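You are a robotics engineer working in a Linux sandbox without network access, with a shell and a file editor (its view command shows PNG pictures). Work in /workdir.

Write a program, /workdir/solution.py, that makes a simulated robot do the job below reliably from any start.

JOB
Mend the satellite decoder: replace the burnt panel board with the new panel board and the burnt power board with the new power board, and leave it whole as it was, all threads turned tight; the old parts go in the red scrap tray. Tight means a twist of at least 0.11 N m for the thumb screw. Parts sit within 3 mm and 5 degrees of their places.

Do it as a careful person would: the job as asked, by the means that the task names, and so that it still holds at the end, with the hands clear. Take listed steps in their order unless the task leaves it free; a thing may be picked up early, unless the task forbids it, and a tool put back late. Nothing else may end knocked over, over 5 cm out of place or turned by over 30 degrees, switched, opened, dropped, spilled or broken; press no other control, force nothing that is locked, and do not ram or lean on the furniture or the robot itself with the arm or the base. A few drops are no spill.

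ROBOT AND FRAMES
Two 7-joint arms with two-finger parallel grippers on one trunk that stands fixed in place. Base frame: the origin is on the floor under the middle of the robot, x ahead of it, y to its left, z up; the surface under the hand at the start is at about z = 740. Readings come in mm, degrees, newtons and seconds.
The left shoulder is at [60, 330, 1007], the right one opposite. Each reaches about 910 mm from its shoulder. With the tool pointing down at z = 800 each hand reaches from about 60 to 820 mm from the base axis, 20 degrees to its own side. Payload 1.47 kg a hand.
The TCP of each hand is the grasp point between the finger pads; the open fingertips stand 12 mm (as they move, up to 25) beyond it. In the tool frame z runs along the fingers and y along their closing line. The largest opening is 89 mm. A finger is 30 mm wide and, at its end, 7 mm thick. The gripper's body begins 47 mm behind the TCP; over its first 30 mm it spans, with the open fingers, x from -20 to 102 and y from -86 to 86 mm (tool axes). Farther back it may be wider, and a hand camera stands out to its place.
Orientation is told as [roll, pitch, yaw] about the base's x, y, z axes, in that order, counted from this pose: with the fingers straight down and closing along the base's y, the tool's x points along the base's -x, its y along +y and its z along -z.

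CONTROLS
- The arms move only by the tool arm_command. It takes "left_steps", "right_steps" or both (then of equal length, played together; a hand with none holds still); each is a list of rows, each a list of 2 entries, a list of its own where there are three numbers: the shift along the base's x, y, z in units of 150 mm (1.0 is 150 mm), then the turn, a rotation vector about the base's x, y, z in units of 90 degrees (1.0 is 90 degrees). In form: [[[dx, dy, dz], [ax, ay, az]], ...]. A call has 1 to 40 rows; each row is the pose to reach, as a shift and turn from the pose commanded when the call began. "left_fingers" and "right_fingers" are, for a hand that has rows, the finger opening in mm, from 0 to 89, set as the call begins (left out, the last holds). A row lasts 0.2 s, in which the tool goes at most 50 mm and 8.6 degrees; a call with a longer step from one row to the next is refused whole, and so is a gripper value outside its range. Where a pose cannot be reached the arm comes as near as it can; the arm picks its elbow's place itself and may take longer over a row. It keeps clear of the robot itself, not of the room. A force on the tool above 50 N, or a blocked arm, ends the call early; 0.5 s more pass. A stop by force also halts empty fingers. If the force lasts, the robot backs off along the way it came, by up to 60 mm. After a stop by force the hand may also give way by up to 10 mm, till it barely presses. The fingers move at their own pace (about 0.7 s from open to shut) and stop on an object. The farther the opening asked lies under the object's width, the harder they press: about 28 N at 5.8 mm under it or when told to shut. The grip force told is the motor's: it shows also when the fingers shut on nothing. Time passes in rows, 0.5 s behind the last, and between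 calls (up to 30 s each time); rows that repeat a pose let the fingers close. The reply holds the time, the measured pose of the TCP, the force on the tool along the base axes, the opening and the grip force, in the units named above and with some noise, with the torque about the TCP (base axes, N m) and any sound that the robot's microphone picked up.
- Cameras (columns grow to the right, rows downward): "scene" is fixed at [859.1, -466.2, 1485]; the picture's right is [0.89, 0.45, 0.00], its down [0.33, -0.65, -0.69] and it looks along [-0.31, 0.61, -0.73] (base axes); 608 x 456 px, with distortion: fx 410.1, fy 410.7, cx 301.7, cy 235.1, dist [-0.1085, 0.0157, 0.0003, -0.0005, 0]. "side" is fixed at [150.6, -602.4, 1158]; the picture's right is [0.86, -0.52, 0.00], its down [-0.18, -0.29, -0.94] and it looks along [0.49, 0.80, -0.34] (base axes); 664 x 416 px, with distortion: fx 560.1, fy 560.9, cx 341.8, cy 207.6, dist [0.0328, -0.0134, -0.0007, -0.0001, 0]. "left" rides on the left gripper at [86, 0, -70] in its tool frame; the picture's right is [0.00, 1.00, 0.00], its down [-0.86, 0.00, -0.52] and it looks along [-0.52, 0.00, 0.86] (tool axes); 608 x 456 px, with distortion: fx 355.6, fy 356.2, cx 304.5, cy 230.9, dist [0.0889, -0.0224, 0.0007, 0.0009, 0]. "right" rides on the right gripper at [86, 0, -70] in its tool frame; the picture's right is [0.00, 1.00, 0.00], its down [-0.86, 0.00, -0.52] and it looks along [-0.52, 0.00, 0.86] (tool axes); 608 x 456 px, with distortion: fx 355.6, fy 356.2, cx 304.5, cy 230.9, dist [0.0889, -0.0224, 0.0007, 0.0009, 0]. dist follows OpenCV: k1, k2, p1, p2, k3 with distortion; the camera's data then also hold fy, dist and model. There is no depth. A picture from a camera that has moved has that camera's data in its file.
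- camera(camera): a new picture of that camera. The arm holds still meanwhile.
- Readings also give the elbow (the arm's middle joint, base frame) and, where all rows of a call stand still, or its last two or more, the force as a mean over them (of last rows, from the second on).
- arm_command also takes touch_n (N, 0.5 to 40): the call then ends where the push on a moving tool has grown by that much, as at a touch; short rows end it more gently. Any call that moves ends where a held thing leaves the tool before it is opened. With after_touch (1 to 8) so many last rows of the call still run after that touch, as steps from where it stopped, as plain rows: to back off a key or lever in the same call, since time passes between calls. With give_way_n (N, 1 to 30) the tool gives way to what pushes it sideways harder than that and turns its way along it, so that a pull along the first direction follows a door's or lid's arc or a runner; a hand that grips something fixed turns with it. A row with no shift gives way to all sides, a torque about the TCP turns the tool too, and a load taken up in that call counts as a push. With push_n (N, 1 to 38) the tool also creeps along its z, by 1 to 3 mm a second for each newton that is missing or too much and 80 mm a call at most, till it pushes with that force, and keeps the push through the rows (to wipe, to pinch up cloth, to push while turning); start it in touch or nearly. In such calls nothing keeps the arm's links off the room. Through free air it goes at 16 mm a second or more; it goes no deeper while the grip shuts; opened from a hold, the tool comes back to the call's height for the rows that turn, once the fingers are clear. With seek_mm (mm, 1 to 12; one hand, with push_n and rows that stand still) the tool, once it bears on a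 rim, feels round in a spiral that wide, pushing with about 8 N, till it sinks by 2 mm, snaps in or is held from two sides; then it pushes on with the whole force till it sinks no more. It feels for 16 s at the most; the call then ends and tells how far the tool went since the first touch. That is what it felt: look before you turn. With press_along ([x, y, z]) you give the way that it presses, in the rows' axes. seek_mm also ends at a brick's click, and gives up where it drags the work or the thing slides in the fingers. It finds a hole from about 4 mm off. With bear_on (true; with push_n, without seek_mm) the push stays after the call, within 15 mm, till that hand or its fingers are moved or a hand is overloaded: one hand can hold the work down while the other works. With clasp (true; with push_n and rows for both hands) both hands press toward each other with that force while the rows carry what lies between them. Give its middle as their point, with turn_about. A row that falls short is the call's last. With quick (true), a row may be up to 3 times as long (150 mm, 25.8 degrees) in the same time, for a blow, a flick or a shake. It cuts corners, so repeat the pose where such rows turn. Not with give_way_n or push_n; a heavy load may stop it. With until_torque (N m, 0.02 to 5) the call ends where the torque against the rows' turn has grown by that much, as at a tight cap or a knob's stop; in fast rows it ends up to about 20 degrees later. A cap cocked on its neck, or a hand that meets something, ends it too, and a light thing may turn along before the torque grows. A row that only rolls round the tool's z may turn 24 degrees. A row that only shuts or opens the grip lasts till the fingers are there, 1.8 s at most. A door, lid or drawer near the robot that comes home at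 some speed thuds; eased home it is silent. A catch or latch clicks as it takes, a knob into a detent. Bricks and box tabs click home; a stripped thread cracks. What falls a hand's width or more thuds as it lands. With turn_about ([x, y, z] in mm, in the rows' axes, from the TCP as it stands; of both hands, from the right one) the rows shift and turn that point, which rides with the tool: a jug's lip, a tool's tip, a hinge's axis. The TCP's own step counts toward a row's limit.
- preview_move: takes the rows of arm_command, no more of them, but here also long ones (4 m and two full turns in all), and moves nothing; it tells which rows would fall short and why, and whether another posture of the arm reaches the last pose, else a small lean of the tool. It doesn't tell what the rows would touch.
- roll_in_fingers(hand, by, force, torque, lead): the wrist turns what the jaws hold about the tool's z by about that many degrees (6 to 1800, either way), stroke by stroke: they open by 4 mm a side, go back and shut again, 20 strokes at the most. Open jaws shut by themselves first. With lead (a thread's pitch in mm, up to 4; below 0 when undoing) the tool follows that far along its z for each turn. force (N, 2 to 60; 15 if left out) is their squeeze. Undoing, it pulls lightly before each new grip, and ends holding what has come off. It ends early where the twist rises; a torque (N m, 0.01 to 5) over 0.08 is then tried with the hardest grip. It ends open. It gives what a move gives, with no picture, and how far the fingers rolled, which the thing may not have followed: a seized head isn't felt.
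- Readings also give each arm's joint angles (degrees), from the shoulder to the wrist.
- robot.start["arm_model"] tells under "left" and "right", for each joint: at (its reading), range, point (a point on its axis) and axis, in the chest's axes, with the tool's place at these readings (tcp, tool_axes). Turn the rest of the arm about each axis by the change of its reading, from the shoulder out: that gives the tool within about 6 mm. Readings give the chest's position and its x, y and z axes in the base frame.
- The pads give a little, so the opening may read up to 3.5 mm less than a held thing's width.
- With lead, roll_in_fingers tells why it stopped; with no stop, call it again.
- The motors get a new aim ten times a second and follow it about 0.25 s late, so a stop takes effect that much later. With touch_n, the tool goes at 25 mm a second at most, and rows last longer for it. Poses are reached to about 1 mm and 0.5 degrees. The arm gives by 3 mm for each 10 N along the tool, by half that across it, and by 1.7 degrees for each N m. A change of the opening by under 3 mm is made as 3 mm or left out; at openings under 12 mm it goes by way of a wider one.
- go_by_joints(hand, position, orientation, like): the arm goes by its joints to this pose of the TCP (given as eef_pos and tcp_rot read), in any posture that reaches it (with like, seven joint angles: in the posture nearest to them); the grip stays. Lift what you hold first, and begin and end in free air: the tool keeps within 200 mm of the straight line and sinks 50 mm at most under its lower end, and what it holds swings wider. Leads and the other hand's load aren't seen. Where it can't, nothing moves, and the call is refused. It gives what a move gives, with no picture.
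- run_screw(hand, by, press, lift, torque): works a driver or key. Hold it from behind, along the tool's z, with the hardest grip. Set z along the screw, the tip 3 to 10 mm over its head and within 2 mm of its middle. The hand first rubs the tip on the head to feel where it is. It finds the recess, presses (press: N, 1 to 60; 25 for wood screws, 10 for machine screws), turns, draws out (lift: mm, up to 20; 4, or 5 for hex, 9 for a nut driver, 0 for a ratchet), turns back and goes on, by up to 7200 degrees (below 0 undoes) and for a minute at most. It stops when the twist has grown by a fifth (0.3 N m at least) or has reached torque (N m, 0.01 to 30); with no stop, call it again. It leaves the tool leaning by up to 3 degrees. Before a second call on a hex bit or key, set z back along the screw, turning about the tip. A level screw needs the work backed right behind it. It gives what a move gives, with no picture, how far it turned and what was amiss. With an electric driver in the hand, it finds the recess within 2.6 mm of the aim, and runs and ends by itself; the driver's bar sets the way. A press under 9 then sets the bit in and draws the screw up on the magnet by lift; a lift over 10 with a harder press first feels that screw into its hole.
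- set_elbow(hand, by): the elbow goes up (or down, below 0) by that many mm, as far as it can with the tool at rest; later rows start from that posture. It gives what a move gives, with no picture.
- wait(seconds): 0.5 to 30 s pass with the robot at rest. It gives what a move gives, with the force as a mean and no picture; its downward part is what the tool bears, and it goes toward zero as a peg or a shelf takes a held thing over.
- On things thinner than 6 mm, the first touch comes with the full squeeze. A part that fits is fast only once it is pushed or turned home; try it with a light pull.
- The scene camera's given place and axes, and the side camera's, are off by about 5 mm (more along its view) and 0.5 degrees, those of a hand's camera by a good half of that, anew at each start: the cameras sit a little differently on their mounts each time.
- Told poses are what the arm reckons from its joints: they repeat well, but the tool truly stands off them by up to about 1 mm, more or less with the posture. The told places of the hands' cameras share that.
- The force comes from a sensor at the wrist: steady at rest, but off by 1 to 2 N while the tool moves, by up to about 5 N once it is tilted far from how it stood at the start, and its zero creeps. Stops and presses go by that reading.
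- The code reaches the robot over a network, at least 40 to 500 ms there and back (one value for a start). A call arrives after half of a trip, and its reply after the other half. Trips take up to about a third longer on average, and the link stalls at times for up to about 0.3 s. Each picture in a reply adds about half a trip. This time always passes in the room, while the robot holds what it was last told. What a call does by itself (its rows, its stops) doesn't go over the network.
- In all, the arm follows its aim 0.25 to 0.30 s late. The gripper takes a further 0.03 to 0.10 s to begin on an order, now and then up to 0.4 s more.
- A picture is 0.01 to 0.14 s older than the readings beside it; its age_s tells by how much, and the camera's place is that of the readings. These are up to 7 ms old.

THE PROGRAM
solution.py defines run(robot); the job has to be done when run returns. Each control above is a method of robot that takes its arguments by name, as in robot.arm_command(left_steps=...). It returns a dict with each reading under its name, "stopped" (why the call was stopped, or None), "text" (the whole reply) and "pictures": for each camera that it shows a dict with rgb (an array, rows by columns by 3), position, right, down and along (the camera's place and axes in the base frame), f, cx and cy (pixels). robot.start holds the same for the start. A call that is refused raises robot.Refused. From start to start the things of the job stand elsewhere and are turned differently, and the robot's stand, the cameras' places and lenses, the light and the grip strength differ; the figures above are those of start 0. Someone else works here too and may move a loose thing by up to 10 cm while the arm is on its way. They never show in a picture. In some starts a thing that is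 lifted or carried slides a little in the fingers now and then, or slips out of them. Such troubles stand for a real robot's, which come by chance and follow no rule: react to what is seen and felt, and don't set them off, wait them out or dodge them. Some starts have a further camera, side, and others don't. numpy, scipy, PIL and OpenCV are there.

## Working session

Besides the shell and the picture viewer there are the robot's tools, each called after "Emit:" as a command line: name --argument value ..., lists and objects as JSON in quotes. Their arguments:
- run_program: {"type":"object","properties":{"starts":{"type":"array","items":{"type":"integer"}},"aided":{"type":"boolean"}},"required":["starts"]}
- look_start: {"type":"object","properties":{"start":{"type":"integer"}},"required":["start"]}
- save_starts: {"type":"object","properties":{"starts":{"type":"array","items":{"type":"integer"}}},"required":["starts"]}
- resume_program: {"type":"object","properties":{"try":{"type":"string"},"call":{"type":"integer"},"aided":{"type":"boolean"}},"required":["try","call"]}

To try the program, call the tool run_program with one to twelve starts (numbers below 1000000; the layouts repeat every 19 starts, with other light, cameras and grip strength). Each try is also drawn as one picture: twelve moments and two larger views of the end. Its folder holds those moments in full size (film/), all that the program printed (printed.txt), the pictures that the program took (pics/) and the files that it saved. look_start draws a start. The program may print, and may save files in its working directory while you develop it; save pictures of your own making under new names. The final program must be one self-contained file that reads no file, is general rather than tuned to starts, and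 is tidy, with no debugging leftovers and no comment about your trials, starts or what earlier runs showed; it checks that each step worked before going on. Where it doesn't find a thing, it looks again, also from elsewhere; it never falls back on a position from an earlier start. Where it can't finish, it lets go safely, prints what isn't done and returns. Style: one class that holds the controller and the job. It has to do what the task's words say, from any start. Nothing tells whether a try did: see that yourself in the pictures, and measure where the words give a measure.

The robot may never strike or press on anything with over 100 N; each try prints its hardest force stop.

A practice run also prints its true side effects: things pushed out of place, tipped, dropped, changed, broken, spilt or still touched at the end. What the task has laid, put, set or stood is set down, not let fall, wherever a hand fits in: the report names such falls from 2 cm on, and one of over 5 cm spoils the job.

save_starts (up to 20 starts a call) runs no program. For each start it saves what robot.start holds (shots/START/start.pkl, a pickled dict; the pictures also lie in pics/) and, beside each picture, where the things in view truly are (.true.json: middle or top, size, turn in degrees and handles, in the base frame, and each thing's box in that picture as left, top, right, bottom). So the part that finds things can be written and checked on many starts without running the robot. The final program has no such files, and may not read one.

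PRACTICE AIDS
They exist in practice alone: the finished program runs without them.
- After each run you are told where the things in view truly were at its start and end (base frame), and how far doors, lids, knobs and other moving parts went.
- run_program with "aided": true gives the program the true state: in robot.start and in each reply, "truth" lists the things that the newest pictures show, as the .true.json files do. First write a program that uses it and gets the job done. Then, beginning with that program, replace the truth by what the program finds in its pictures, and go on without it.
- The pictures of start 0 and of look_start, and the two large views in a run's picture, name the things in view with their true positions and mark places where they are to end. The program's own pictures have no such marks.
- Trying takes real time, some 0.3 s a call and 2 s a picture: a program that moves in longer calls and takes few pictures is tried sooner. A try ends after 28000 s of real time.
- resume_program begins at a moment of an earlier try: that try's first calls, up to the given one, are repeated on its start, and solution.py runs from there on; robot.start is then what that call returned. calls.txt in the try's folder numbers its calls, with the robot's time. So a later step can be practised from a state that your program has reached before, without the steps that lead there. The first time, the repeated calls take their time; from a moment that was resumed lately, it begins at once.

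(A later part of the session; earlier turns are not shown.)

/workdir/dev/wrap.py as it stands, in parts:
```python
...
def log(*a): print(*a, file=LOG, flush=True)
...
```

Emit:
run_program --starts '[101,102,103,104,105,106,107,108,109,110,111,112]' --aided true

```text
start 101: the program ran to its end; ended at 881 s after 338 calls; force stops 0; side effects: none; picture: runs/051_start101/film.png
truly, at the start (base frame, mm): decoder base middle [638.0, -5.0, 763.0], turned -77.0 degrees; new power board middle [419.0, 126.0, 752.0], turned 32.0 degrees; new panel board middle [613.0, 257.0, 744.0], turned 57.0 degrees; vented cover middle [638.0, -5.0, 774.0], turned -77.0 degrees; thumb screw middle [671.0, 104.0, 789.0], turned -77.0 degrees; thumb screw middle [716.0, -87.0, 789.0], turned -77.0 degrees; red scrap tray top [650.0, -260.0, 744.0], turned -90.0 degrees; scrap tray middle [650.0, -260.0, 754.0], turned -90.0 degrees
truly, at the end (base frame, mm): decoder base middle [638.0, -4.0, 763.0], turned -76.0 degrees; new power board middle [642.0, 53.0, 766.0], turned -77.0 degrees; new panel board middle [588.0, -17.0, 765.0], turned -76.0 degrees; vented cover middle [639.0, -3.0, 774.0], turned -77.0 degrees; thumb screw middle [671.0, 104.0, 789.0], turned -75.0 degrees; thumb screw middle [717.0, -86.0, 789.0], turned -77.0 degrees; burnt panel board middle [600.0, -241.0, 748.0], turned -91.0 degrees; burnt power board middle [650.0, -312.0, 756.0], turned 0.0 degrees; red scrap tray top [650.0, -260.0, 744.0], turned -90.0 degrees; scrap tray middle [650.0, -260.0, 754.0], turned -90.0 degrees; control board middle [390.0, -645.0, 756.0], turned -90.0 degrees
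The decoder is mended.
clock 880.7 calls 338

start 102: the program ran to its end; ended at 807 s after 341 calls; force stops 0; side effects: none; picture: runs/051_start102/film.png
truly, at the start (base frame, mm): decoder base middle [576.0, 83.0, 763.0], turned -94.0 degrees; new power board middle [662.0, 350.0, 752.0], turned -29.0 degrees; new panel board middle [313.0, 256.0, 744.0], turned -28.0 degrees; vented cover middle [577.0, 83.0, 774.0], turned -94.0 degrees; thumb screw middle [640.0, 177.0, 789.0], turned -94.0 degrees; thumb screw middle [627.0, -19.0, 789.0], turned -94.0 degrees; red scrap tray top [650.0, -260.0, 744.0], turned -90.0 degrees; scrap tray middle [650.0, -260.0, 754.0], turned -90.0 degrees
truly, at the end (base frame, mm): decoder base middle [577.0, 85.0, 763.0], turned -94.0 degrees; new power board middle [598.0, 138.0, 766.0], turned -94.0 degrees; new panel board middle [526.0, 87.0, 765.0], turned -94.0 degrees; vented cover middle [578.0, 84.0, 774.0], turned -94.0 degrees; thumb screw middle [641.0, 179.0, 789.0], turned -92.0 degrees; thumb screw middle [628.0, -17.0, 789.0], turned -91.0 degrees; burnt panel board middle [604.0, -281.0, 749.0], turned -90.0 degrees; burnt power board middle [650.0, -211.0, 760.0], turned 1.0 degrees; red scrap tray top [650.0, -260.0, 744.0], turned -90.0 degrees; scrap tray middle [650.0, -260.0, 754.0], turned -90.0 degrees; control board middle [390.0, -645.0, 756.0], turned -90.0 degrees
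The decoder is mended.
clock 807.2 calls 341

start 103: the program ran to its end; ended at 1035 s after 475 calls; force stops 0; side effects: none; picture: runs/051_start103/film.png
truly, at the start (base frame, mm): decoder base middle [621.0, 140.0, 763.0], turned -124.0 degrees; new power board middle [423.0, 183.0, 752.0], turned 113.0 degrees; new panel board middle [679.0, 433.0, 744.0], turned 68.0 degrees; vented cover middle [622.0, 140.0, 774.0], turned -124.0 degrees; thumb screw middle [724.0, 190.0, 789.0], turned -124.0 degrees; thumb screw middle [615.0, 27.0, 789.0], turned -124.0 degrees; red scrap tray top [650.0, -210.0, 744.0], turned -90.0 degrees; scrap tray middle [650.0, -210.0, 754.0], turned -90.0 degrees
truly, at the end (base frame, mm): decoder base middle [451.0, -19.0, 763.0], turned -90.0 degrees; new power board middle [468.0, 36.0, 766.0], turned -90.0 degrees; new panel board middle [400.0, -19.0, 765.0], turned -90.0 degrees; vented cover middle [453.0, -18.0, 774.0], turned -90.0 degrees; thumb screw middle [508.0, 79.0, 789.0], turned -92.0 degrees; thumb screw middle [488.0, -245.0, 747.0], turned -115.0 degrees; burnt panel board middle [603.0, -191.0, 748.0], turned -88.0 degrees; burnt power board middle [649.0, -261.0, 756.0], turned 0.0 degrees; red scrap tray top [650.0, -210.0, 744.0], turned -90.0 degrees; control board middle [390.0, -595.0, 756.0], turned -90.0 degrees; scrap tray middle [650.0, -210.0, 754.0], turned -90.0 degrees; fence unit panel middle [565.0, -650.0, 766.0], turned -90.0 degrees
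Not done: tighten thumb screw 2; put the decoder back where it stood; draw the hands clear
clock 1035.2 calls 475

start 104: the program ran to its end; ended at 911 s after 340 calls; force stops 0; side effects: none; picture: runs/051_start104/film.png
truly, at the start (base frame, mm): decoder base middle [515.0, -5.0, 763.0], turned -76.0 degrees; new power board middle [507.0, 449.0, 752.0], turned 38.0 degrees; new panel board middle [444.0, 244.0, 745.0], turned -25.0 degrees; vented cover middle [515.0, -5.0, 774.0], turned -76.0 degrees; thumb screw middle [547.0, 103.0, 789.0], turned -76.0 degrees; thumb screw middle [594.0, -87.0, 789.0], turned -76.0 degrees; red scrap tray top [650.0, -310.0, 744.0], turned -90.0 degrees; scrap tray middle [650.0, -310.0, 754.0], turned -90.0 degrees
truly, at the end (base frame, mm): decoder base middle [514.0, -5.0, 763.0], turned -77.0 degrees; new power board middle [517.0, 52.0, 766.0], turned -76.0 degrees; new panel board middle [464.0, -17.0, 765.0], turned -77.0 degrees; vented cover middle [515.0, -5.0, 774.0], turned -77.0 degrees; thumb screw middle [547.0, 103.0, 789.0], turned -77.0 degrees; thumb screw middle [593.0, -87.0, 789.0], turned -73.0 degrees; burnt panel board middle [607.0, -333.0, 749.0], turned -90.0 degrees; burnt power board middle [650.0, -263.0, 760.0], turned 1.0 degrees; red scrap tray top [650.0, -310.0, 744.0], turned -90.0 degrees; scrap tray middle [650.0, -310.0, 754.0], turned -90.0 degrees
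The decoder is mended.
clock 910.6 calls 340

start 105: the program ran to its end; ended at 951 s after 344 calls; force stops 0; side effects: none; picture: runs/051_start105/film.png
truly, at the start (base frame, mm): decoder base middle [604.0, 33.0, 763.0], turned -49.0 degrees; new power board middle [450.0, 481.0, 752.0], turned 42.0 degrees; new panel board middle [419.0, 274.0, 744.0], turned 156.0 degrees; vented cover middle [604.0, 33.0, 774.0], turned -49.0 degrees; thumb screw middle [583.0, 144.0, 789.0], turned -49.0 degrees; thumb screw middle [711.0, -4.0, 789.0], turned -49.0 degrees; red scrap tray top [700.0, -260.0, 744.0], turned -90.0 degrees; scrap tray middle [700.0, -260.0, 754.0], turned -90.0 degrees
truly, at the end (base frame, mm): decoder base middle [603.0, 31.0, 763.0], turned -49.0 degrees; new power board middle [579.0, 84.0, 766.0], turned -49.0 degrees; new panel board middle [564.0, -2.0, 765.0], turned -49.0 degrees; vented cover middle [603.0, 33.0, 774.0], turned -49.0 degrees; thumb screw middle [582.0, 143.0, 789.0], turned -46.0 degrees; thumb screw middle [710.0, -5.0, 789.0], turned -44.0 degrees; burnt panel board middle [653.0, -240.0, 748.0], turned -91.0 degrees; burnt power board middle [701.0, -239.0, 756.0], turned -90.0 degrees; red scrap tray top [700.0, -260.0, 744.0], turned -90.0 degrees; control board middle [440.0, -645.0, 756.0], turned -90.0 degrees; scrap tray middle [700.0, -260.0, 754.0], turned -90.0 degrees
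The decoder is mended.
clock 951.0 calls 344

start 106: the program ran to its end; ended at 931 s after 337 calls; force stops 0; side effects: none; picture: runs/051_start106/film.png
truly, at the start (base frame, mm): decoder base middle [567.0, 87.0, 763.0], turned -63.0 degrees; new power board middle [471.0, 303.0, 752.0], turned 156.0 degrees; new panel board middle [627.0, 281.0, 744.0], turned 9.0 degrees; vented cover middle [567.0, 87.0, 774.0], turned -63.0 degrees; thumb screw middle [574.0, 200.0, 789.0], turned -63.0 degrees; thumb screw middle [662.0, 25.0, 789.0], turned -63.0 degrees; red scrap tray top [700.0, -210.0, 744.0], turned -90.0 degrees; scrap tray middle [700.0, -210.0, 754.0], turned -90.0 degrees
truly, at the end (base frame, mm): decoder base middle [567.0, 87.0, 763.0], turned -62.0 degrees; new power board middle [556.0, 143.0, 766.0], turned -62.0 degrees; new panel board middle [521.0, 63.0, 765.0], turned -62.0 degrees; vented cover middle [568.0, 87.0, 774.0], turned -63.0 degrees; thumb screw middle [572.0, 200.0, 789.0], turned -57.0 degrees; thumb screw middle [663.0, 27.0, 789.0], turned -59.0 degrees; burnt panel board middle [655.0, -191.0, 748.0], turned -90.0 degrees; burnt power board middle [700.0, -192.0, 756.0], turned 90.0 degrees; red scrap tray top [700.0, -210.0, 744.0], turned -90.0 degrees; control board middle [440.0, -595.0, 756.0], turned -90.0 degrees
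The decoder is mended.
clock 931.1 calls 337

start 107: the program ran to its end; ended at 893 s after 358 calls; force stops 0; side effects: none; picture: runs/051_start107/film.png
truly, at the start (base frame, mm): decoder base middle [656.0, 67.0, 763.0], turned -81.0 degrees; new power board middle [724.0, 311.0, 752.0], turned -109.0 degrees; new panel board middle [630.0, 521.0, 744.0], turned 80.0 degrees; vented cover middle [657.0, 67.0, 774.0], turned -81.0 degrees; thumb screw middle [698.0, 173.0, 789.0], turned -81.0 degrees; thumb screw middle [728.0, -21.0, 789.0], turned -81.0 degrees; red scrap tray top [700.0, -210.0, 744.0], turned -90.0 degrees; scrap tray middle [700.0, -210.0, 754.0], turned -90.0 degrees
truly, at the end (base frame, mm): decoder base middle [643.0, 59.0, 763.0], turned -81.0 degrees; new power board middle [652.0, 116.0, 766.0], turned -81.0 degrees; new panel board middle [593.0, 51.0, 765.0], turned -81.0 degrees; vented cover middle [645.0, 60.0, 774.0], turned -81.0 degrees; thumb screw middle [684.0, 165.0, 789.0], turned -75.0 degrees; thumb screw middle [716.0, -28.0, 789.0], turned -76.0 degrees; burnt panel board middle [656.0, -190.0, 748.0], turned -86.0 degrees; burnt power board middle [730.0, -190.0, 756.0], turned -90.0 degrees; red scrap tray top [700.0, -210.0, 744.0], turned -90.0 degrees; control board middle [440.0, -595.0, 756.0], turned -90.0 degrees
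The decoder is mended.
clock 893.2 calls 358

start 108: the program ran to its end; ended at 953 s after 386 calls; force stops 0; side effects: none; picture: runs/051_start108/film.png
truly, at the start (base frame, mm): decoder base middle [563.0, 54.0, 763.0], turned -135.0 degrees; new power board middle [641.0, 292.0, 752.0], turned -7.0 degrees; new panel board middle [591.0, 509.0, 744.0], turned -121.0 degrees; vented cover middle [563.0, 54.0, 774.0], turned -135.0 degrees; thumb screw middle [673.0, 84.0, 789.0], turned -135.0 degrees; thumb screw middle [535.0, -56.0, 789.0], turned -135.0 degrees; red scrap tray top [650.0, -210.0, 744.0], turned -90.0 degrees; scrap tray middle [650.0, -210.0, 754.0], turned -90.0 degrees
truly, at the end (base frame, mm): decoder base middle [564.0, 54.0, 763.0], turned -135.0 degrees; new power board middle [615.0, 82.0, 766.0], turned -135.0 degrees; new panel board middle [528.0, 90.0, 765.0], turned -135.0 degrees; vented cover middle [565.0, 53.0, 774.0], turned -135.0 degrees; thumb screw middle [674.0, 83.0, 789.0], turned -133.0 degrees; thumb screw middle [536.0, -56.0, 789.0], turned -127.0 degrees; burnt panel board middle [651.0, -189.0, 748.0], turned -90.0 degrees; burnt power board middle [650.0, -262.0, 758.0], turned -180.0 degrees; red scrap tray top [650.0, -210.0, 744.0], turned -90.0 degrees; control board middle [390.0, -595.0, 756.0], turned -90.0 degrees; scrap tray middle [650.0, -210.0, 754.0], turned -90.0 degrees; fence unit panel middle [565.0, -650.0, 766.0], turned -90.0 degrees
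The decoder is mended.
clock 953.2 calls 386

start 109: the program ran to its end; ended at 871 s after 347 calls; force stops 0; side effects: none; picture: runs/051_start109/film.png
truly, at the start (base frame, mm): decoder base middle [575.0, 34.0, 763.0], turned -76.0 degrees; new power board middle [506.0, 463.0, 752.0], turned 149.0 degrees; new panel board middle [366.0, 250.0, 744.0], turned 64.0 degrees; vented cover middle [576.0, 34.0, 774.0], turned -76.0 degrees; thumb screw middle [607.0, 143.0, 789.0], turned -76.0 degrees; thumb screw middle [655.0, -47.0, 789.0], turned -76.0 degrees; red scrap tray top [650.0, -260.0, 744.0], turned -90.0 degrees; scrap tray middle [650.0, -260.0, 754.0], turned -90.0 degrees; decoder leaflet middle [818.0, 126.0, 873.0], turned -91.0 degrees
truly, at the end (base frame, mm): decoder base middle [576.0, 34.0, 763.0], turned -76.0 degrees; new power board middle [579.0, 92.0, 766.0], turned -76.0 degrees; vented cover middle [578.0, 35.0, 774.0], turned -76.0 degrees; thumb screw middle [608.0, 143.0, 789.0], turned -81.0 degrees; thumb screw middle [656.0, -47.0, 789.0], turned -119.0 degrees; burnt panel board middle [606.0, -283.0, 749.0], turned -89.0 degrees; burnt power board middle [650.0, -211.0, 760.0], turned 0.0 degrees; red scrap tray top [650.0, -260.0, 744.0], turned -90.0 degrees; scrap tray middle [650.0, -260.0, 754.0], turned -90.0 degrees; control board middle [390.0, -645.0, 756.0], turned -90.0 degrees
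The decoder is mended.
clock 871.3 calls 347

start 110: the program ran to its end; ended at 830 s after 355 calls; force stops 0; side effects: none; picture: runs/051_start110/film.png
truly, at the start (base frame, mm): decoder base middle [588.0, 8.0, 763.0], turned -85.0 degrees; new power board middle [644.0, 185.0, 752.0], turned 11.0 degrees; new panel board middle [493.0, 323.0, 748.0], turned -170.0 degrees; vented cover middle [589.0, 9.0, 774.0], turned -85.0 degrees; thumb screw middle [638.0, 111.0, 789.0], turned -85.0 degrees; thumb screw middle [654.0, -85.0, 789.0], turned -85.0 degrees; red scrap tray top [650.0, -260.0, 744.0], turned -90.0 degrees; scrap tray middle [650.0, -260.0, 754.0], turned -90.0 degrees; decoder leaflet middle [855.0, 141.0, 873.0], turned -91.0 degrees
truly, at the end (base frame, mm): decoder base middle [588.0, 10.0, 763.0], turned -85.0 degrees; new power board middle [600.0, 66.0, 766.0], turned -85.0 degrees; new panel board middle [537.0, 5.0, 765.0], turned -85.0 degrees; vented cover middle [590.0, 10.0, 774.0], turned -85.0 degrees; thumb screw middle [637.0, 113.0, 789.0], turned -85.0 degrees; thumb screw middle [654.0, -83.0, 789.0], turned -81.0 degrees; burnt panel board middle [604.0, -282.0, 748.0], turned -94.0 degrees; burnt power board middle [649.0, -211.0, 756.0], turned 0.0 degrees; red scrap tray top [650.0, -260.0, 744.0], turned -90.0 degrees; scrap tray middle [650.0, -260.0, 754.0], turned -90.0 degrees; control board middle [390.0, -645.0, 756.0], turned -90.0 degrees
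The decoder is mended.
clock 830.4 calls 355

start 111: the program ran to its end; ended at 952 s after 391 calls; force stops 0; side effects: none; picture: runs/051_start111/film.png
truly, at the start (base frame, mm): decoder base middle [627.0, 30.0, 763.0], turned -75.0 degrees; new power board middle [650.0, 356.0, 752.0], turned 173.0 degrees; new panel board middle [604.0, 240.0, 744.0], turned 137.0 degrees; vented cover middle [628.0, 30.0, 774.0], turned -75.0 degrees; thumb screw middle [657.0, 139.0, 789.0], turned -75.0 degrees; thumb screw middle [709.0, -50.0, 789.0], turned -75.0 degrees; red scrap tray top [650.0, -260.0, 744.0], turned -90.0 degrees; scrap tray middle [650.0, -260.0, 754.0], turned -90.0 degrees
truly, at the end (base frame, mm): decoder base middle [629.0, 29.0, 763.0], turned -74.0 degrees; new power board middle [630.0, 86.0, 766.0], turned -74.0 degrees; new panel board middle [580.0, 15.0, 765.0], turned -74.0 degrees; vented cover middle [629.0, 30.0, 774.0], turned -74.0 degrees; thumb screw middle [658.0, 139.0, 789.0], turned -76.0 degrees; thumb screw middle [711.0, -50.0, 789.0], turned -58.0 degrees; burnt panel board middle [607.0, -282.0, 749.0], turned -91.0 degrees; burnt power board middle [651.0, -212.0, 760.0], turned -1.0 degrees; red scrap tray top [650.0, -260.0, 744.0], turned -90.0 degrees; scrap tray middle [650.0, -260.0, 754.0], turned -90.0 degrees; control board middle [390.0, -645.0, 756.0], turned -90.0 degrees
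The decoder is mended.
clock 952.2 calls 391

start 112: the program ran to its end; ended at 606 s after 279 calls; force stops 0; side effects: none; picture: runs/051_start112/film.png
truly, at the start (base frame, mm): decoder base middle [629.0, -36.0, 763.0], turned -53.0 degrees; new power board middle [715.0, 181.0, 752.0], turned -44.0 degrees; new panel board middle [450.0, 311.0, 744.0], turned -37.0 degrees; vented cover middle [630.0, -36.0, 774.0], turned -53.0 degrees; thumb screw middle [617.0, 77.0, 789.0], turned -53.0 degrees; thumb screw middle [734.0, -81.0, 789.0], turned -53.0 degrees; red scrap tray top [750.0, -310.0, 744.0], turned -90.0 degrees
truly, at the end (base frame, mm): decoder base middle [452.0, -21.0, 763.0], turned -90.0 degrees; new power board middle [715.0, 181.0, 752.0], turned -44.0 degrees; new panel board middle [450.0, 311.0, 744.0], turned -37.0 degrees; vented cover middle [627.0, -21.0, 764.0], turned -90.0 degrees; link plug middle [477.0, -239.0, 745.0], turned -90.0 degrees; thumb screw middle [684.0, 77.0, 779.0], turned -53.0 degrees; thumb screw middle [684.0, -119.0, 779.0], turned -50.0 degrees; burnt panel board middle [400.0, -20.0, 765.0], turned -90.0 degrees; burnt power board middle [468.0, 35.0, 766.0], turned -90.0 degrees; red scrap tray top [750.0, -310.0, 744.0], turned -90.0 degrees
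Not done: put the burnt panel board in the tray; fit the new panel board; put the link plug back; put the burnt power board in the tray; fit the new power board; put the cover back; tighten thumb screw 1; tighten thumb screw 2; put the decoder back where it stood; draw the hands clear
clock 605.8 calls 279
```

```bash
cd /workdir && python dev/rep.py 051 | cut -c1-400
```

```text
051_start101 The decoder is mended. |
051_start102 The decoder is mended. |
051_start103 Not done: tighten thum | 327 screw's head is not between fingers; 340 screw's head is not between fingers; 353 screw's head is not between fingers; 366 screw's head is not between fingers; 379 screw's head is not between fingers; 392 screw's head is not between fingers; 405 screw's head is not between fingers; 418 screw's head is not between fingers; 431 screw's head is not between fi
051_start104 The decoder is mended. |
051_start105 The decoder is mended. |
051_start106 The decoder is mended. |
051_start107 The decoder is mended. | 
     146 SLIP stopped (left hand): the held thing left the tool; the commanded pose is now the measured one ?
051_start108 The decoder is mended. | 
     127 SLIP burnt panel board (204 9 z4 y-6 t90) 
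     167 SLIP new panel board (-217 -10 z4 y43 t90) 278 NW is not where it should be;
051_start109 The decoder is mended. | 
     225 SLIP stopped in row 3 (left hand): the held thing left the tool; the commanded pose is now the measured one ?
051_start110 The decoder is mended. |
051_start111 The decoder is mended. | 
     146 SLIP new panel board (-183 -2 z4 y97 t90) 
     178 SLIP new panel board (-165 -68 z4 y39 t90)
051_start112 Not done: put the burn | 121 right NOHOLD OP; 135 right NOHOLD OP; 149 right NOHOLD OP; 163 right NOHOLD OP; 177 right NOHOLD OP; 191 right NOHOLD OP; 205 right NOHOLD OP; 219 right NOHOLD OP; 233 right NOHOLD OP; 247 right NOHOLD OP; 261 right NOHOLD OP; 275 right NOHOLD OP;
```

```bash
cd /workdir && W=170 dev/lg 051_start112 112 122 'rise' | cut -c1-170 | tail -22; echo; grep -n "thumb screw" runs/051_start103/log.txt | awk -F: '{print $1": "$2}' | cut -c1-130 | grep -E "74[0-9],|75[0-9]," | head -3
```

```text
112 t297 let_go>set_fingers r 488.2 -239.9 776.2 | 0 0 -180 F -0.5 0.1 -0.2 Tz -0.02 w 36.4 0 q -8 8 
 T link plug [(477, -239, 745, -90, 21)]
===== put the burnt panel board in the tray 113
114 t303 travel>swing r 705.6 -296.3 995.3 | 0 0 -30 F -0.5 0.1 -0.2 Tz -0.02 w 36.4 0 q 3 -146 
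115 t304 look>set_fingers r 705.5 -296.3 995.0 | 0 0 -30 F -0.8 0.0 -0.5 Tz -0.02 w 88.8 0 q 3 -146 
 recognise scrap tray 1 1s 0.90 0.00 [ 750.6 -310.6 740. ] yaw 89.9 tilt [0. 0.]
117 t308 travel>swing r 402.5 -21.3 899.5 | 0 0 -90 F -0.6 -0.5 -0.2 Tz -0.01 w 88.8 0 q 5 -48 
 fit confirm 0.97 [448.9 -21.5 740.6] yaw -90.2 tilt [ 0.1 -0.1] moved [-0.8 -0.1 0.6] [ 0.1 0.2 -0. ]
119 t311 pick>move r 402.6 -21.4 844.5 | 0 0 -90 F -0.5 -0.4 0.1 Tz -0.01 w 12.3 0 q 5 -47 
120 t314 pick>feel r 404.1 -21.2 799.1 | 0 0 -90 F -0.3 -0.2 -0.3 Tz -0.02 w 12.3 0 q 1 -48 
121 t315 take_hold>set_fingers r 404.4 -20.7 801.1 | 0 0 -90 F -0.7 0.1 2.7 Tz -0.02 w 0.0 22 q 1 -48 
 T burnt panel board [(401, -20, 765, -90, 1)]
!!!!! 121 RuntimeError('the right hand has no proper hold of the burnt panel board')
===== draw the hands clear 121
122 t316 clear_hands>set_fingers l 471.8 392.3 1107.1 | 0 18 45 F -0.2 -1.0 0.2 Tz -0.03 w 14.0 0 q -14 -149 
```

```bash
cd /workdir && for d in runs/03[47]_* runs/04[15]_* runs/05[01]_*; do echo -n "$(basename $d | sed 's/_start/_/') "; grep -E "take_hold>set_fingers|hand_over>set_fingers r" $d/log.txt | awk '{for(i=1;i<=NF;i++) if($i=="w") printf "%s/%s ", $(i+1), $(i+2)}' | tr ' ' '\n' | awk -F/ '$1<6 || (($1>38&&$1<42)&&!c++)' | head -5 | tr '\n' ' '; echo; done | column -c 200; grep -E "take_hold" runs/051_start112/log.txt | cut -c1-130
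```

```text
24 t41 pick>take_hold>set_fingers l 629.0 -37.7 814.1 | 0 0 126 F -2.1 -1.3 1.1 Tz 0.12 w 40.0 27 q 2 -20 
88 t244 pick>take_hold>set_fingers r 448.7 -19.8 813.5 | 0 0 -90 F -0.9 0.2 -0.1 Tz 0.04 w 40.0 26 q 2 -50 
101 t270 pick>take_hold>set_fingers r 425.7 -61.5 799.3 | 0 0 180 F -1.0 0.7 0.1 Tz -0.01 w 24.1 25 q 0 37 
121 t315 pick>take_hold>set_fingers r 404.4 -20.7 801.1 | 0 0 -90 F -0.7 0.1 2.7 Tz -0.02 w 0.0 22 q 1 -48 
135 t342 pick>take_hold>set_fingers r 403.1 -20.2 801.2 | 0 0 -90 F -0.2 0.5 1.9 Tz -0.02 w 0.0 20 q 4 -46 
149 t366 pick>take_hold>set_fingers r 403.9 -21.7 801.2 | 0 0 -90 F -0.4 0.3 2.9 Tz -0.01 w 0.0 21 q 4 -47 
163 t395 pick>take_hold>set_fingers r 403.4 -21.1 801.2 | 0 0 -90 F 0.1 0.4 1.8 Tz -0.02 w 0.0 20 q 5 -47 
177 t420 pick>take_hold>set_fingers r 403.6 -20.9 801.3 | 0 0 -90 F 0.7 0.4 2.1 Tz -0.02 w 0.0 19 q 4 -46 
191 t447 pick>take_hold>set_fingers r 403.3 -21.6 801.0 | 0 0 -90 F -0.5 -0.9 3.7 Tz -0.02 w 0.0 20 q 1 -47 
205 t473 pick>take_hold>set_fingers r 403.2 -21.1 801.2 | 0 0 -90 F -0.1 0.5 3.1 Tz -0.03 w 0.0 20 q 4 -47 
219 t498 pick>take_hold>set_fingers r 403.4 -21.1 801.3 | 0 0 -90 F 0.5 0.8 2.1 Tz -0.03 w 0.0 20 q 4 -47 
233 t524 pick>take_hold>set_fingers r 404.0 -21.3 801.4 | 0 0 -90 F 0.1 1.0 1.7 Tz -0.03 w 0.0 22 q 1 -47 
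247 t549 pick>take_hold>set_fingers r 403.0 -21.7 801.1 | 0 0 -90 F 0.4 1.2 2.0 Tz -0.02 w 0.0 20 q 1 -48 
261 t575 pick>take_hold>set_fingers r 402.6 -21.3 801.3 | 0 0 -90 F -0.1 1.3 2.0 Tz -0.01 w 0.0 21 q 4 -46 
275 t599 pick>take_hold>set_fingers r 402.8 -21.9 801.1 | 0 0 -90 F 0.6 -0.3 1.7 Tz -0.02 w 0.0 20 q 1 -47 bash: column: command not found
```

```bash
cd /workdir && cat > dev/t51.py <<'E'
import glob,re,sys
out=[]
for d in sorted(glob.glob('/workdir/runs/0[2-9][0-9]_*/log.txt')):
    L=open(d).read().split('\n'); step=''
    for i,l in enumerate(L):
        if l.startswith('====='): step=l
        if 'burnt panel' in step and 'take_hold>set_fingers' in l:
            t=l.split(); w=t[t.index('w')+1]; f=t[t.index('w')+2]; z=t[6]; fz=t[t.index('F')+3]
            p=next(x for x in L[i-1::-1] if 'pick>feel' in x).split()
            out.append(f"{d.split('/')[3].replace('_start','_')}:{p[p.index('w')+1]}>{w}/{f}"); break
seen=set(); o=[]
for x in out:
    k=x.split(':')[0].split('_')[1]
    if k not in seen: seen.add(k); o.append(x)
print(' '.join(o))
E
python dev/t51.py; grep -n "pull_plug>move l" runs/051_start112/log.txt runs/051_start111/log.txt runs/051_start110/log.txt | cut -c1-150
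```

```text
023_10:12.9>2.3/25 023_11:12.9>2.4/25 023_13:12.8>2.4/23 023_14:12.3>2.5/25 023_15:12.4>2.4/24 023_16:13.1>2.3/24 023_9:12.4>2.5/25 026_12:12.8>2.3/24 026_19:13.5>2.3/24 026_20:13.2>2.4/24 026_21:12.5>2.5/24 026_22:12.9>2.3/25 026_23:13.3>2.5/18 026_24:12.2>2.4/24 026_25:12.8>2.4/24 026_26:12.9>2.3/25 026_27:12.9>2.4/24 026_28:13.0>2.5/24 027_33:13.3>2.2/24 027_34:12.5>2.6/24 029_1:12.8>2.6/24 029_3:12.9>2.4/24 029_4:12.4>2.5/22 029_5:12.7>2.5/24 031_7:12.8>2.4/24 031_8:13.0>2.5/24 033_35:13.0>2.5/24 033_36:12.8>2.4/24 033_37:13.2>2.4/25 033_38:13.1>2.3/24 033_39:13.3>2.3/24 033_40:12.5>2.6/24 033_41:12.3>2.4/24 033_42:12.8>2.6/24 033_43:13.3>2.4/24 033_44:12.7>2.5/24 033_45:13.7>2.3/25 033_46:13.2>2.4/24 034_47:12.4>2.4/23 034_48:13.2>2.4/22 034_49:12.4>2.4/25 034_50:12.8>2.6/25 034_51:12.9>2.4/25 034_52:12.5>2.5/25 037_53:12.3>2.5/23 037_54:12.8>2.6/24 037_55:13.1>2.3/23 037_56:12.7>2.5/24 037_57:13.3>2.2/25 037_58:12.4>2.4/20 037_59:13.2>2.4/24 037_60:12.9>2.3/22 037_61:12.7>2.3/24 037_62:13.3>2.5/25 037_63:12.5>2.3/23 039_65:12.8>2.6/25 039_66:12.9>2.4/24 039_67:13.1>2.3/25 039_68:12.5>2.3/24 039_69:13.2>2.3/24 039_70:12.5>2.4/21 039_71:12.9>2.3/25 039_72:12.5>2.4/25 041_73:12.2>2.4/24 041_74:12.5>2.3/24 041_75:12.8>2.4/20 041_76:12.8>2.5/25 045_77:12.8>2.4/24 045_78:12.8>2.4/24 045_79:12.7>2.4/25 045_80:12.6>2.2/24 045_81:12.8>2.3/22 045_82:12.9>2.4/25 045_83:13.2>2.5/24 045_84:12.7>2.5/21 047_85:13.7>2.3/24 047_86:12.9>2.3/24 047_87:13.2>2.4/22 047_89:12.9>2.5/23 047_90:13.2>2.4/25 047_91:12.8>2.4/21 047_92:12.9>2.4/24 050_100:12.9>2.3/24 050_93:12.9>2.3/20 050_94:13.6>2.5/24 050_95:13.2>2.4/24 050_96:12.9>2.4/24 050_97:12.5>2.4/24 051_101:12.8>2.6/24 051_102:12.5>2.3/25 051_103:13.3>2.4/25 051_104:12.5>2.5/25 051_105:13.3>2.5/21 051_106:12.8>2.3/21 051_107:12.8>2.4/25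 051_108:12.8>2.4/20 051_109:13.1>2.3/24 051_110:12.9>2.4/24 051_111:12.7>2.5/24 051_112:12.3>0.0/22
runs/051_start112/log.txt:191:103 t276 action>pull_plug>move l 466.6 49.4 809.0 | 35 0 180 F -0.1 -0.5 0.0 Tz -0.01 w 0.0 19 q 4 -29 
runs/051_start112/log.txt:193:105 t280 action>pull_plug>move l 466.3 48.1 800.4 | 36 0 180 F -3.2 0.5 11.6 Tz -0.01 w 0.0 19 q 5 -32 
runs/051_start112/log.txt:197:107 t283 action>pull_plug>move l 465.4 95.9 889.6 | 35 0 -180 F -0.3 -0.7 0.1 Tz 0.02 w 0.0 19 q 0 -20 
runs/051_start111/log.txt:184:103 t271 action>pull_plug>move l 468.2 48.8 808.7 | 35 0 180 F 0.1 0.0 0.2 Tz 0.0 w 0.0 21 q 5 -29 
runs/051_start111/log.txt:186:105 t275 action>pull_plug>move l 469.7 48.5 799.9 | 35 0 180 F -4.9 3.0 12.9 Tz -0.02 w 0.0 21 q 6 -30 
runs/051_start111/log.txt:190:107 t278 action>pull_plug>move l 469.1 95.4 889.6 | 35 0 -180 F 0.3 0.1 0.0 Tz -0.02 w 0.0 21 q 1 -19 
runs/051_start110/log.txt:190:103 t264 action>pull_plug>move l 466.0 50.8 809.4 | 35 0 -180 F 0.7 0.1 1.4 Tz -0.05 w 0.0 22 q 5 -29 
runs/051_start110/log.txt:194:105 t268 action>pull_plug>move l 467.0 51.9 800.3 | 35 0 -180 F -1.7 2.9 13.2 Tz -0.12 w 0.0 23 q 6 -31 
runs/051_start110/log.txt:198:107 t271 action>pull_plug>move l 465.8 98.8 890.0 | 35 0 -180 F 0.8 0.4 1.2 Tz -0.08 w 0.0 22 q 1 -19 
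```

```bash
cd /workdir && cat > dev/t51.py <<'E'
import glob,re,sys
for d in sorted(glob.glob(f'/workdir/runs/{sys.argv[1]}_*/log.txt')):
    L=open(d).read().split('\n'); step=''
    for i,l in enumerate(L):
        if l.startswith('====='): step=l
        if 'burnt panel' in step and 'take_hold>set_fingers' in l:
            t=l.split(); p=next(x for x in L[i-1::-1] if 'pick>feel' in x).split()
            tr=[x for x in L[:i] if 'T burnt panel' in x]
            print(d.split('/')[3].replace('_start','_'),p[4:7],p[8:11],p[12:15],p[-1],'>',t[4:7],t[12:15],t[t.index('w')+1],tr[-1].split('board')[1] if tr else ''); break
E
python dev/t51.py '05[01]' | tr -d "',"; ls runs/051_start112/pics | sed -n 1,200p | tr '\n' ' ' | cut -c1-900
```

```text
050_100 [404.0 -21.2 799.6] [0 0 -90] [0.3 0.2 -0.4] -46 > [403.9 -21.3 799.4] [0.3 0.3 -0.5] 2.3  [(400.0 -21.0 765.0 -90.0 2)]
050_93 [405.9 -21.5 799.6] [0 0 -90] [0.3 0.4 0.1] -48 > [406.0 -21.5 799.8] [0.3 0.4 0.2] 2.3  [(401.0 -22.0 765.0 -90.0 2)]
050_94 [405.6 -20.2 799.7] [0 0 -91] [-0.2 -0.2 0.7] -45 > [405.6 -20.1 799.8] [0.2 0.4 0.5] 2.5  [(401.0 -20.0 765.0 -90.0 2)]
050_95 [372.6 -22.2 799.8] [0 0 -89] [0.8 -0.1 0.3] -45 > [372.8 -22.2 799.8] [1.0 0.0 0.3] 2.4  [(369.0 -22.0 765.0 -90.0 1)]
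050_96 [405.7 -22.7 799.2] [0 0 -90] [-0.4 -0.1 -0.2] -48 > [405.7 -22.6 799.4] [-0.4 -0.1 -0.1] 2.4  [(401.0 -22.0 765.0 -90.0 2)]
050_97 [352.3 -24.1 799.2] [0 0 -90] [0.0 -0.2 0.0] -44 > [352.3 -24.0 799.3] [-0.1 -0.2 -0.1] 2.4  [(349.0 -24.0 765.0 -90.0 2)]
051_101 [402.0 -68.9 799.3] [0 0 -90] [-0.1 -0.2 -0.5] -52 > [401.9 -68.9 799.3] [-0.3 0.0 -0.5] 2.6  [(399.0 -69.0 765.0 -90.0 2)]
051_102 [403.2 -16.4 800.1] [0 0 -90] [0.2 0.1 0.0] -46 > [403.2 -16.5 800.0] [0.1 0.2 0.0] 2.3  [(400.0 -17.0 765.0 -90.0 2)]
051_103 [403.1 -20.4 799.6] [0 0 -90] [0.0 -0.6 0.4] -45 > [403.1 -20.4 799.7] [0.2 -0.6 0.4] 2.4  [(400.0 -19.0 765.0 -90.0 1)]
051_104 [404.7 -24.5 800.4] [0 0 -90] [-0.3 0.2 0.8] -47 > [404.9 -24.4 800.5] [-0.1 0.1 0.8] 2.5  [(402.0 -24.0 765.0 -90.0 2)]
051_105 [404.8 -15.3 799.5] [0 0 -90] [0.1 -0.4 -0.2] -47 > [404.9 -15.3 799.7] [0.0 -0.2 -0.3] 2.5  [(401.0 -16.0 765.0 -90.0 2)]
051_106 [404.1 14.8 799.3] [0 0 -90] [0.0 -0.1 0.0] -44 > [404.1 14.8 799.6] [0.1 0.0 0.2] 2.3  [(401.0 16.0 765.0 -90.0 1)]
051_107 [402.4 20.2 800.1] [0 0 -91] [0.2 -0.2 0.3] -42 > [403.3 20.1 800.3] [0.0 0.0 0.7] 2.4  [(399.0 20.0 765.0 -91.0 2)]
051_108 [406.0 14.7 799.9] [0 0 -90] [0.2 -0.1 0.4] -45 > [406.0 14.7 800.0] [0.2 0.0 0.4] 2.4  [(401.0 15.0 765.0 -90.0 2)]
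051_109 [403.0 -20.3 799.1] [0 0 -90] [-0.1 0.0 0.3] -47 > [403.1 -20.2 799.3] [0.0 0.1 0.6] 2.3  [(400.0 -21.0 765.0 -90.0 2)]
051_110 [403.0 -18.4 800.4] [0 0 -90] [1.2 0.0 0.2] -47 > [403.0 -18.5 800.5] [1.1 0.1 0.2] 2.4  [(399.0 -20.0 765.0 -90.0 2)]
051_111 [405.3 -21.5 799.7] [0 0 -90] [-0.3 -0.4 0.7] -47 > [405.3 -21.5 799.8] [0.3 -0.4 0.7] 2.5  [(401.0 -21.0 765.0 -90.0 2)]
051_112 [404.1 -21.2 799.1] [0 0 -90] [-0.3 -0.2 -0.3] -48 > [404.4 -20.7 801.1] [-0.7 0.1 2.7] 0.0  [(400.0 -20.0 765.0 -90.0 2)]
000_left.json 000_left.png 000_right.json 000_right.png 000_scene.json 000_scene.png 000_side.json 000_side.png 003_left.json 003_left.png 006_left.json 006_left.png 008_right.json 008_right.png 010_right.json 010_right.png 013_left.json 013_left.png 016_left.json 016_left.png 019_left.json 019_left.png 021_left.json 021_left.png 024_left.json 024_left.png 026_left.json 026_left.png 041_left.json 041_left.png 045_right.json 045_right.png 048_right.json 048_right.png 050_right.json 050_right.png 053_right.json 053_right.png 055_right.json 055_right.png 085_right.json 085_right.png 112_right.json 112_right.png 125_right.json 125_right.png 127_right.json 127_right.png 147_right.json 147_right.png 149_right.json 149_right.png 161_right.json 161_right.png 163_right.json 163_right.png 165_right.json 165_right.png 176_right.json 176_right.png 178_right.json 178_right.png 180_right.json 180_righ
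```

```bash
cd /workdir && sed -n 118,130p runs/051_start112/calls.txt | cut -c1-200; W=170 dev/lg 051_start112 128 150 'rise|swing|look>' | cut -c1-150 | grep -v "^=====" | tail -22; ls runs/051_start112/film | tr '\n' ' '; grep -n "take_hold" -B1 -A3 runs/050_start93/log.txt | grep -A4 -B1 " w 2\.[0-9]" | head -8 | cut -c1-150
```

```text
118 308.7 s camera
119 310.6 s arm_command
120 313.9 s arm_command
121 315.1 s arm_command
122 316.3 s arm_command
123 317.4 s arm_command
124 319.0 s arm_command
125 321.9 s go_by_joints
126 324.6 s go_by_joints
127 327.4 s arm_command
128 327.6 s camera
129 330.9 s go_by_joints
130 331.1 s camera
 recognise scrap tray 1 1s 0.94 0.00 [ 750. -310.9 740. ] yaw 89.8 tilt [0. 0.]
 recognise decoder 1 1s 0.94 0.34 [449.2 -22.1 740.4] yaw -90.2 tilt [ 0.1 -0.1]
 fit confirm 0.96 [448.8 -21.5 740.6] yaw -90.2 tilt [ 0.2 -0. ] moved [-0.7 -0.4 0.1] [0. 0.1 0. ]
133 t337 pick>move r 402.7 -21.4 844.9 | 0 0 -90 F -0.7 0.1 -0.6 Tz -0.01 w 12.3 0 q 4 -47 
134 t340 pick>feel r 402.7 -20.6 799.7 | 0 0 -90 F -0.6 -0.2 -0.5 Tz -0.01 w 12.3 0 q 4 -46 
135 t342 take_hold>set_fingers r 403.1 -20.2 801.2 | 0 0 -90 F -0.2 0.5 1.9 Tz -0.02 w 0.0 20 q 4 -46 
 T burnt panel board [(401, -20, 765, -90, 0)]
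!!!!! 135 RuntimeError('the right hand has no proper hold of the burnt panel board')
136 t343 clear_hands>set_fingers l 471.8 392.3 1107.1 | 0 18 45 F -0.1 -0.6 0.2 Tz -0.02 w 28.0 0 q -14 -149 
 T burnt panel board [(401, -20, 765, -90, 1)]
137 t344 let_go>set_fingers r 402.4 -20.5 799.7 | 0 0 -90 F -0.6 -0.2 -0.1 Tz -0.02 w 12.9 0 q 4 -46 
 T burnt panel board [(400, -20, 765, -90, 4)]
 recognise scrap tray 1 1s 0.93 0.00 [ 750. -310.5 740. ] yaw 89.8 tilt [0. 0.]
 recognise decoder 1 1s 0.94 0.33 [449.2 -22.4 740. ] yaw -90.1 tilt [ 0. -0.]
 fit confirm 0.97 [449. -21.8 740.4] yaw -90.1 tilt [0.1 0.1] moved [-0.6 -0.2 0.4] [ 0.1 0.1 -0. ]
147 t362 pick>move r 402.4 -21.3 844.3 | 0 0 -90 F -0.4 0.3 -0.2 Tz -0.02 w 12.3 0 q 4 -47 
148 t365 pick>feel r 403.4 -22.3 799.7 | 0 0 -90 F -0.5 0.4 -0.3 Tz -0.02 w 12.3 0 q 4 -47 
149 t366 take_hold>set_fingers r 403.9 -21.7 801.2 | 0 0 -90 F -0.4 0.3 2.9 Tz -0.01 w 0.0 21 q 4 -47 
 T burnt panel board [(401, -20, 765, -90, 0)]
!!!!! 149 RuntimeError('the right hand has no proper hold of the burnt panel board')
150 t368 clear_hands>set_fingers l 471.8 392.3 1107.1 | 0 18 45 F -0.1 -0.9 0.5 Tz -0.03 w 42.0 0 q -14 -149 
00_0s.png 01_22s.png 02_47s.png 03_72s.png 04_107s.png 05_144s.png 06_204s.png 07_259s.png 08_327s.png 09_409s.png 10_505s.png 11_606s.png 206-120 t310 scrap>pick>feel r 405.9 -21.5 799.6 | 0 0 -90 F 0.3 0.4 0.1 Tz 0.01 w 12.9 0 q 1 -48 
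207:121 t311 pick>take_hold>set_fingers r 406.0 -21.5 799.8 | 0 0 -90 F 0.3 0.4 0.2 Tz 0.0 w 2.3 20 q 1 -48 
208-      T burnt panel board [(402.0, -22.0, 765.0, -90.0, 2)]
209-122 t313 scrap>take_out>move r 405.7 -21.7 811.9 | 0 0 -90 F 0.1 0.4 -0.4 Tz 0.01 w 2.3 20 q 1 -48 
210-      T burnt panel board [(402.0, -22.0, 777.0, -90.0, 2)]
--
251-150 t391 scrap>pick>feel r 564.8 -216.8 765.7 | 0 -1 -91 F 0.1 1.0 0.0 Tz 0.02 w 38.4 0 q 0 -74 
252:151 t393 pick>take_hold>set_fingers r 564.9 -216.8 765.9 | 0 -1 -91 F 0.1 1.0 0.1 Tz 0.02 w 28.1 12 q 0 -74 
```

```bash
cd /workdir && cat > solution.py <<'E'
import numpy as np
def run(robot):
    def cmd(d=(0,0,0),f=None,n=1,**k):
        a=dict(right_steps=[[[v*(i+1)/n/150 for v in d],[0,0,0]] for i in range(n)],**k)
        if f is not None: a['right_fingers']=f
        o=robot.arm_command(**a)
        t=o.get('truth') or []; t=t['things'] if isinstance(t,dict) else t
        print(d,f,o['right_eef_pos'],o['right_wrist_force'],o['right_grip_width'],o['right_grasp_force'],[(x['centre'],x.get('tilt')) for x in t if 'burnt panel' in x['name']][:1],(o['stopped'] or '')[:40])
        return o
    cmd(f=1); cmd(f=13); cmd(f=0); cmd((0,0,8),n=4); robot.camera(camera='right'); cmd((0,0,-8),n=4,touch_n=4); cmd(f=13)
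    o=cmd(); z=799.1-o['right_eef_pos'][2]; cmd((0,0,z),n=2)
    cmd(f=6); cmd(f=0); cmd(f=13)
    cmd((0,0,-6),n=4,touch_n=3); cmd(f=0); cmd(f=13)
E
```

```text
(no output)
```

Emit:
resume_program --try "051_start112" --call 120 --aided true

```text
start 112: the program ran to its end; ended at 333 s after 15 calls; force stops 0; side effects: none; picture: runs/052_start112/film.png
truly, at the start (base frame, mm): decoder base middle [629.0, -36.0, 763.0], turned -53.0 degrees; new power board middle [715.0, 181.0, 752.0], turned -44.0 degrees; new panel board middle [450.0, 311.0, 744.0], turned -37.0 degrees; vented cover middle [630.0, -36.0, 774.0], turned -53.0 degrees; thumb screw middle [617.0, 77.0, 789.0], turned -53.0 degrees; thumb screw middle [734.0, -81.0, 789.0], turned -53.0 degrees; red scrap tray top [750.0, -310.0, 744.0], turned -90.0 degrees
truly, at the end (base frame, mm): decoder base middle [452.0, -21.0, 763.0], turned -90.0 degrees; new power board middle [715.0, 181.0, 752.0], turned -44.0 degrees; new panel board middle [450.0, 311.0, 744.0], turned -37.0 degrees; vented cover middle [627.0, -21.0, 764.0], turned -90.0 degrees; link plug middle [477.0, -239.0, 745.0], turned -90.0 degrees; thumb screw middle [684.0, 77.0, 779.0], turned -53.0 degrees; thumb screw middle [684.0, -119.0, 779.0], turned -50.0 degrees; burnt panel board middle [400.0, -20.0, 765.0], turned -90.0 degrees; burnt power board middle [468.0, 35.0, 766.0], turned -90.0 degrees; red scrap tray top [750.0, -310.0, 744.0], turned -90.0 degrees
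(0, 0, 0) 1 [404.5, -20.5, 801.0] [-0.7, 0.1, 2.7] 0.0 21.0 [] 
(0, 0, 0) 13 [403.8, -21.5, 799.2] [-0.5, -0.1, -0.4] 12.9 0.0 [] 
(0, 0, 0) 0 [403.9, -21.5, 799.4] [-0.5, 0.0, -0.5] 2.5 22.6 [] 
(0, 0, 8) None [403.7, -21.5, 807.5] [-0.5, -0.3, -0.4] 2.5 22.2 [] 
(0, 0, -8) None [404.1, -21.3, 799.3] [-0.8, -0.2, -0.4] 2.5 23.0 [([401.0, -20.0, 765.0], 1)] 
(0, 0, 0) 13 [404.1, -21.3, 799.2] [-0.6, -0.2, -0.3] 12.9 0.0 [([400.0, -20.0, 765.0], 4)] 
(0, 0, 0) None [404.1, -21.3, 799.2] [-0.8, -0.1, -0.6] 12.9 0.1 [([400.0, -20.0, 765.0], 4)] 
(0, 0, -0.10000000000002274) None [404.1, -21.3, 799.2] [-0.8, -0.3, -0.3] 12.9 0.0 [([400.0, -20.0, 765.0], 4)] 
(0, 0, 0) 6 [404.1, -21.3, 799.2] [-0.8, -0.2, -0.3] 5.9 0.1 [([401.0, -20.0, 765.0], 3)] 
(0, 0, 0) 0 [404.1, -21.3, 799.2] [-0.8, -0.3, -0.3] 2.5 22.5 [([402.0, -20.0, 765.0], 1)] 
(0, 0, 0) 13 [404.1, -21.3, 799.2] [-1.0, -0.2, -0.3] 12.9 0.0 [([400.0, -20.0, 765.0], 4)] 
(0, 0, -6) None [403.6, -21.5, 794.6] [-0.9, -0.5, 1.8] 12.9 0.3 [([400.0, -20.0, 765.0], 4)] 
(0, 0, 0) 0 [403.6, -21.0, 795.1] [-1.9, -1.2, 4.5] 2.5 22.8 [([402.0, -20.0, 765.0], 0)] 
(0, 0, 0) 13 [403.4, -21.1, 795.0] [-0.8, 0.0, -0.3] 12.9 0.1 [([400.0, -20.0, 765.0], 4)]
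```

```bash
cd /workdir && cat > solution.py <<'E'
import numpy as np
def run(robot):
    def cmd(f):
        return robot.arm_command(right_steps=[[[0,0,0],[0,0,0]]],right_fingers=f)['right_grip_width']
    for mid in (6,5,None):
        r=[]
        for w in (12.3,12,11.5,12.6,13,13.5,14,15,16,17,18,19):
            cmd(w+4); cmd(w)
            if mid: cmd(mid+(w*7%1-.5))
            r.append(cmd(0))
        print(mid,r)
E
```

```text
(no output)
```

Emit:
resume_program --try "051_start112" --call 120 --aided true

```text
start 112: the program ran to its end; ended at 474 s after 132 calls; force stops 0; side effects: none; picture: runs/053_start112/film.png
truly, at the start (base frame, mm): decoder base middle [629.0, -36.0, 763.0], turned -53.0 degrees; new power board middle [715.0, 181.0, 752.0], turned -44.0 degrees; new panel board middle [450.0, 311.0, 744.0], turned -37.0 degrees; vented cover middle [630.0, -36.0, 774.0], turned -53.0 degrees; thumb screw middle [617.0, 77.0, 789.0], turned -53.0 degrees; thumb screw middle [734.0, -81.0, 789.0], turned -53.0 degrees; red scrap tray top [750.0, -310.0, 744.0], turned -90.0 degrees
truly, at the end (base frame, mm): decoder base middle [452.0, -21.0, 763.0], turned -90.0 degrees; new power board middle [715.0, 181.0, 752.0], turned -44.0 degrees; new panel board middle [450.0, 311.0, 744.0], turned -37.0 degrees; vented cover middle [627.0, -21.0, 764.0], turned -90.0 degrees; link plug middle [477.0, -239.0, 745.0], turned -90.0 degrees; thumb screw middle [684.0, 77.0, 779.0], turned -53.0 degrees; thumb screw middle [684.0, -119.0, 779.0], turned -50.0 degrees; burnt panel board middle [401.0, -20.0, 765.0], turned -90.0 degrees; burnt power board middle [468.0, 35.0, 766.0], turned -90.0 degrees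; red scrap tray top [750.0, -310.0, 744.0], turned -90.0 degrees
6 [0.0, 2.5, 2.5, 2.5, 2.5, 2.5, 2.5, 0.0, 0.0, 0.0, 0.0, 0.0]
5 [0.0, 0.0, 0.0, 0.0, 0.0, 0.0, 0.0, 0.0, 0.0, 0.0, 0.0, 0.0]
None [0.0, 0.0, 0.0, 0.0, 0.0, 0.0, 0.0, 0.0, 0.0, 0.0, 0.0, 0.0]
```

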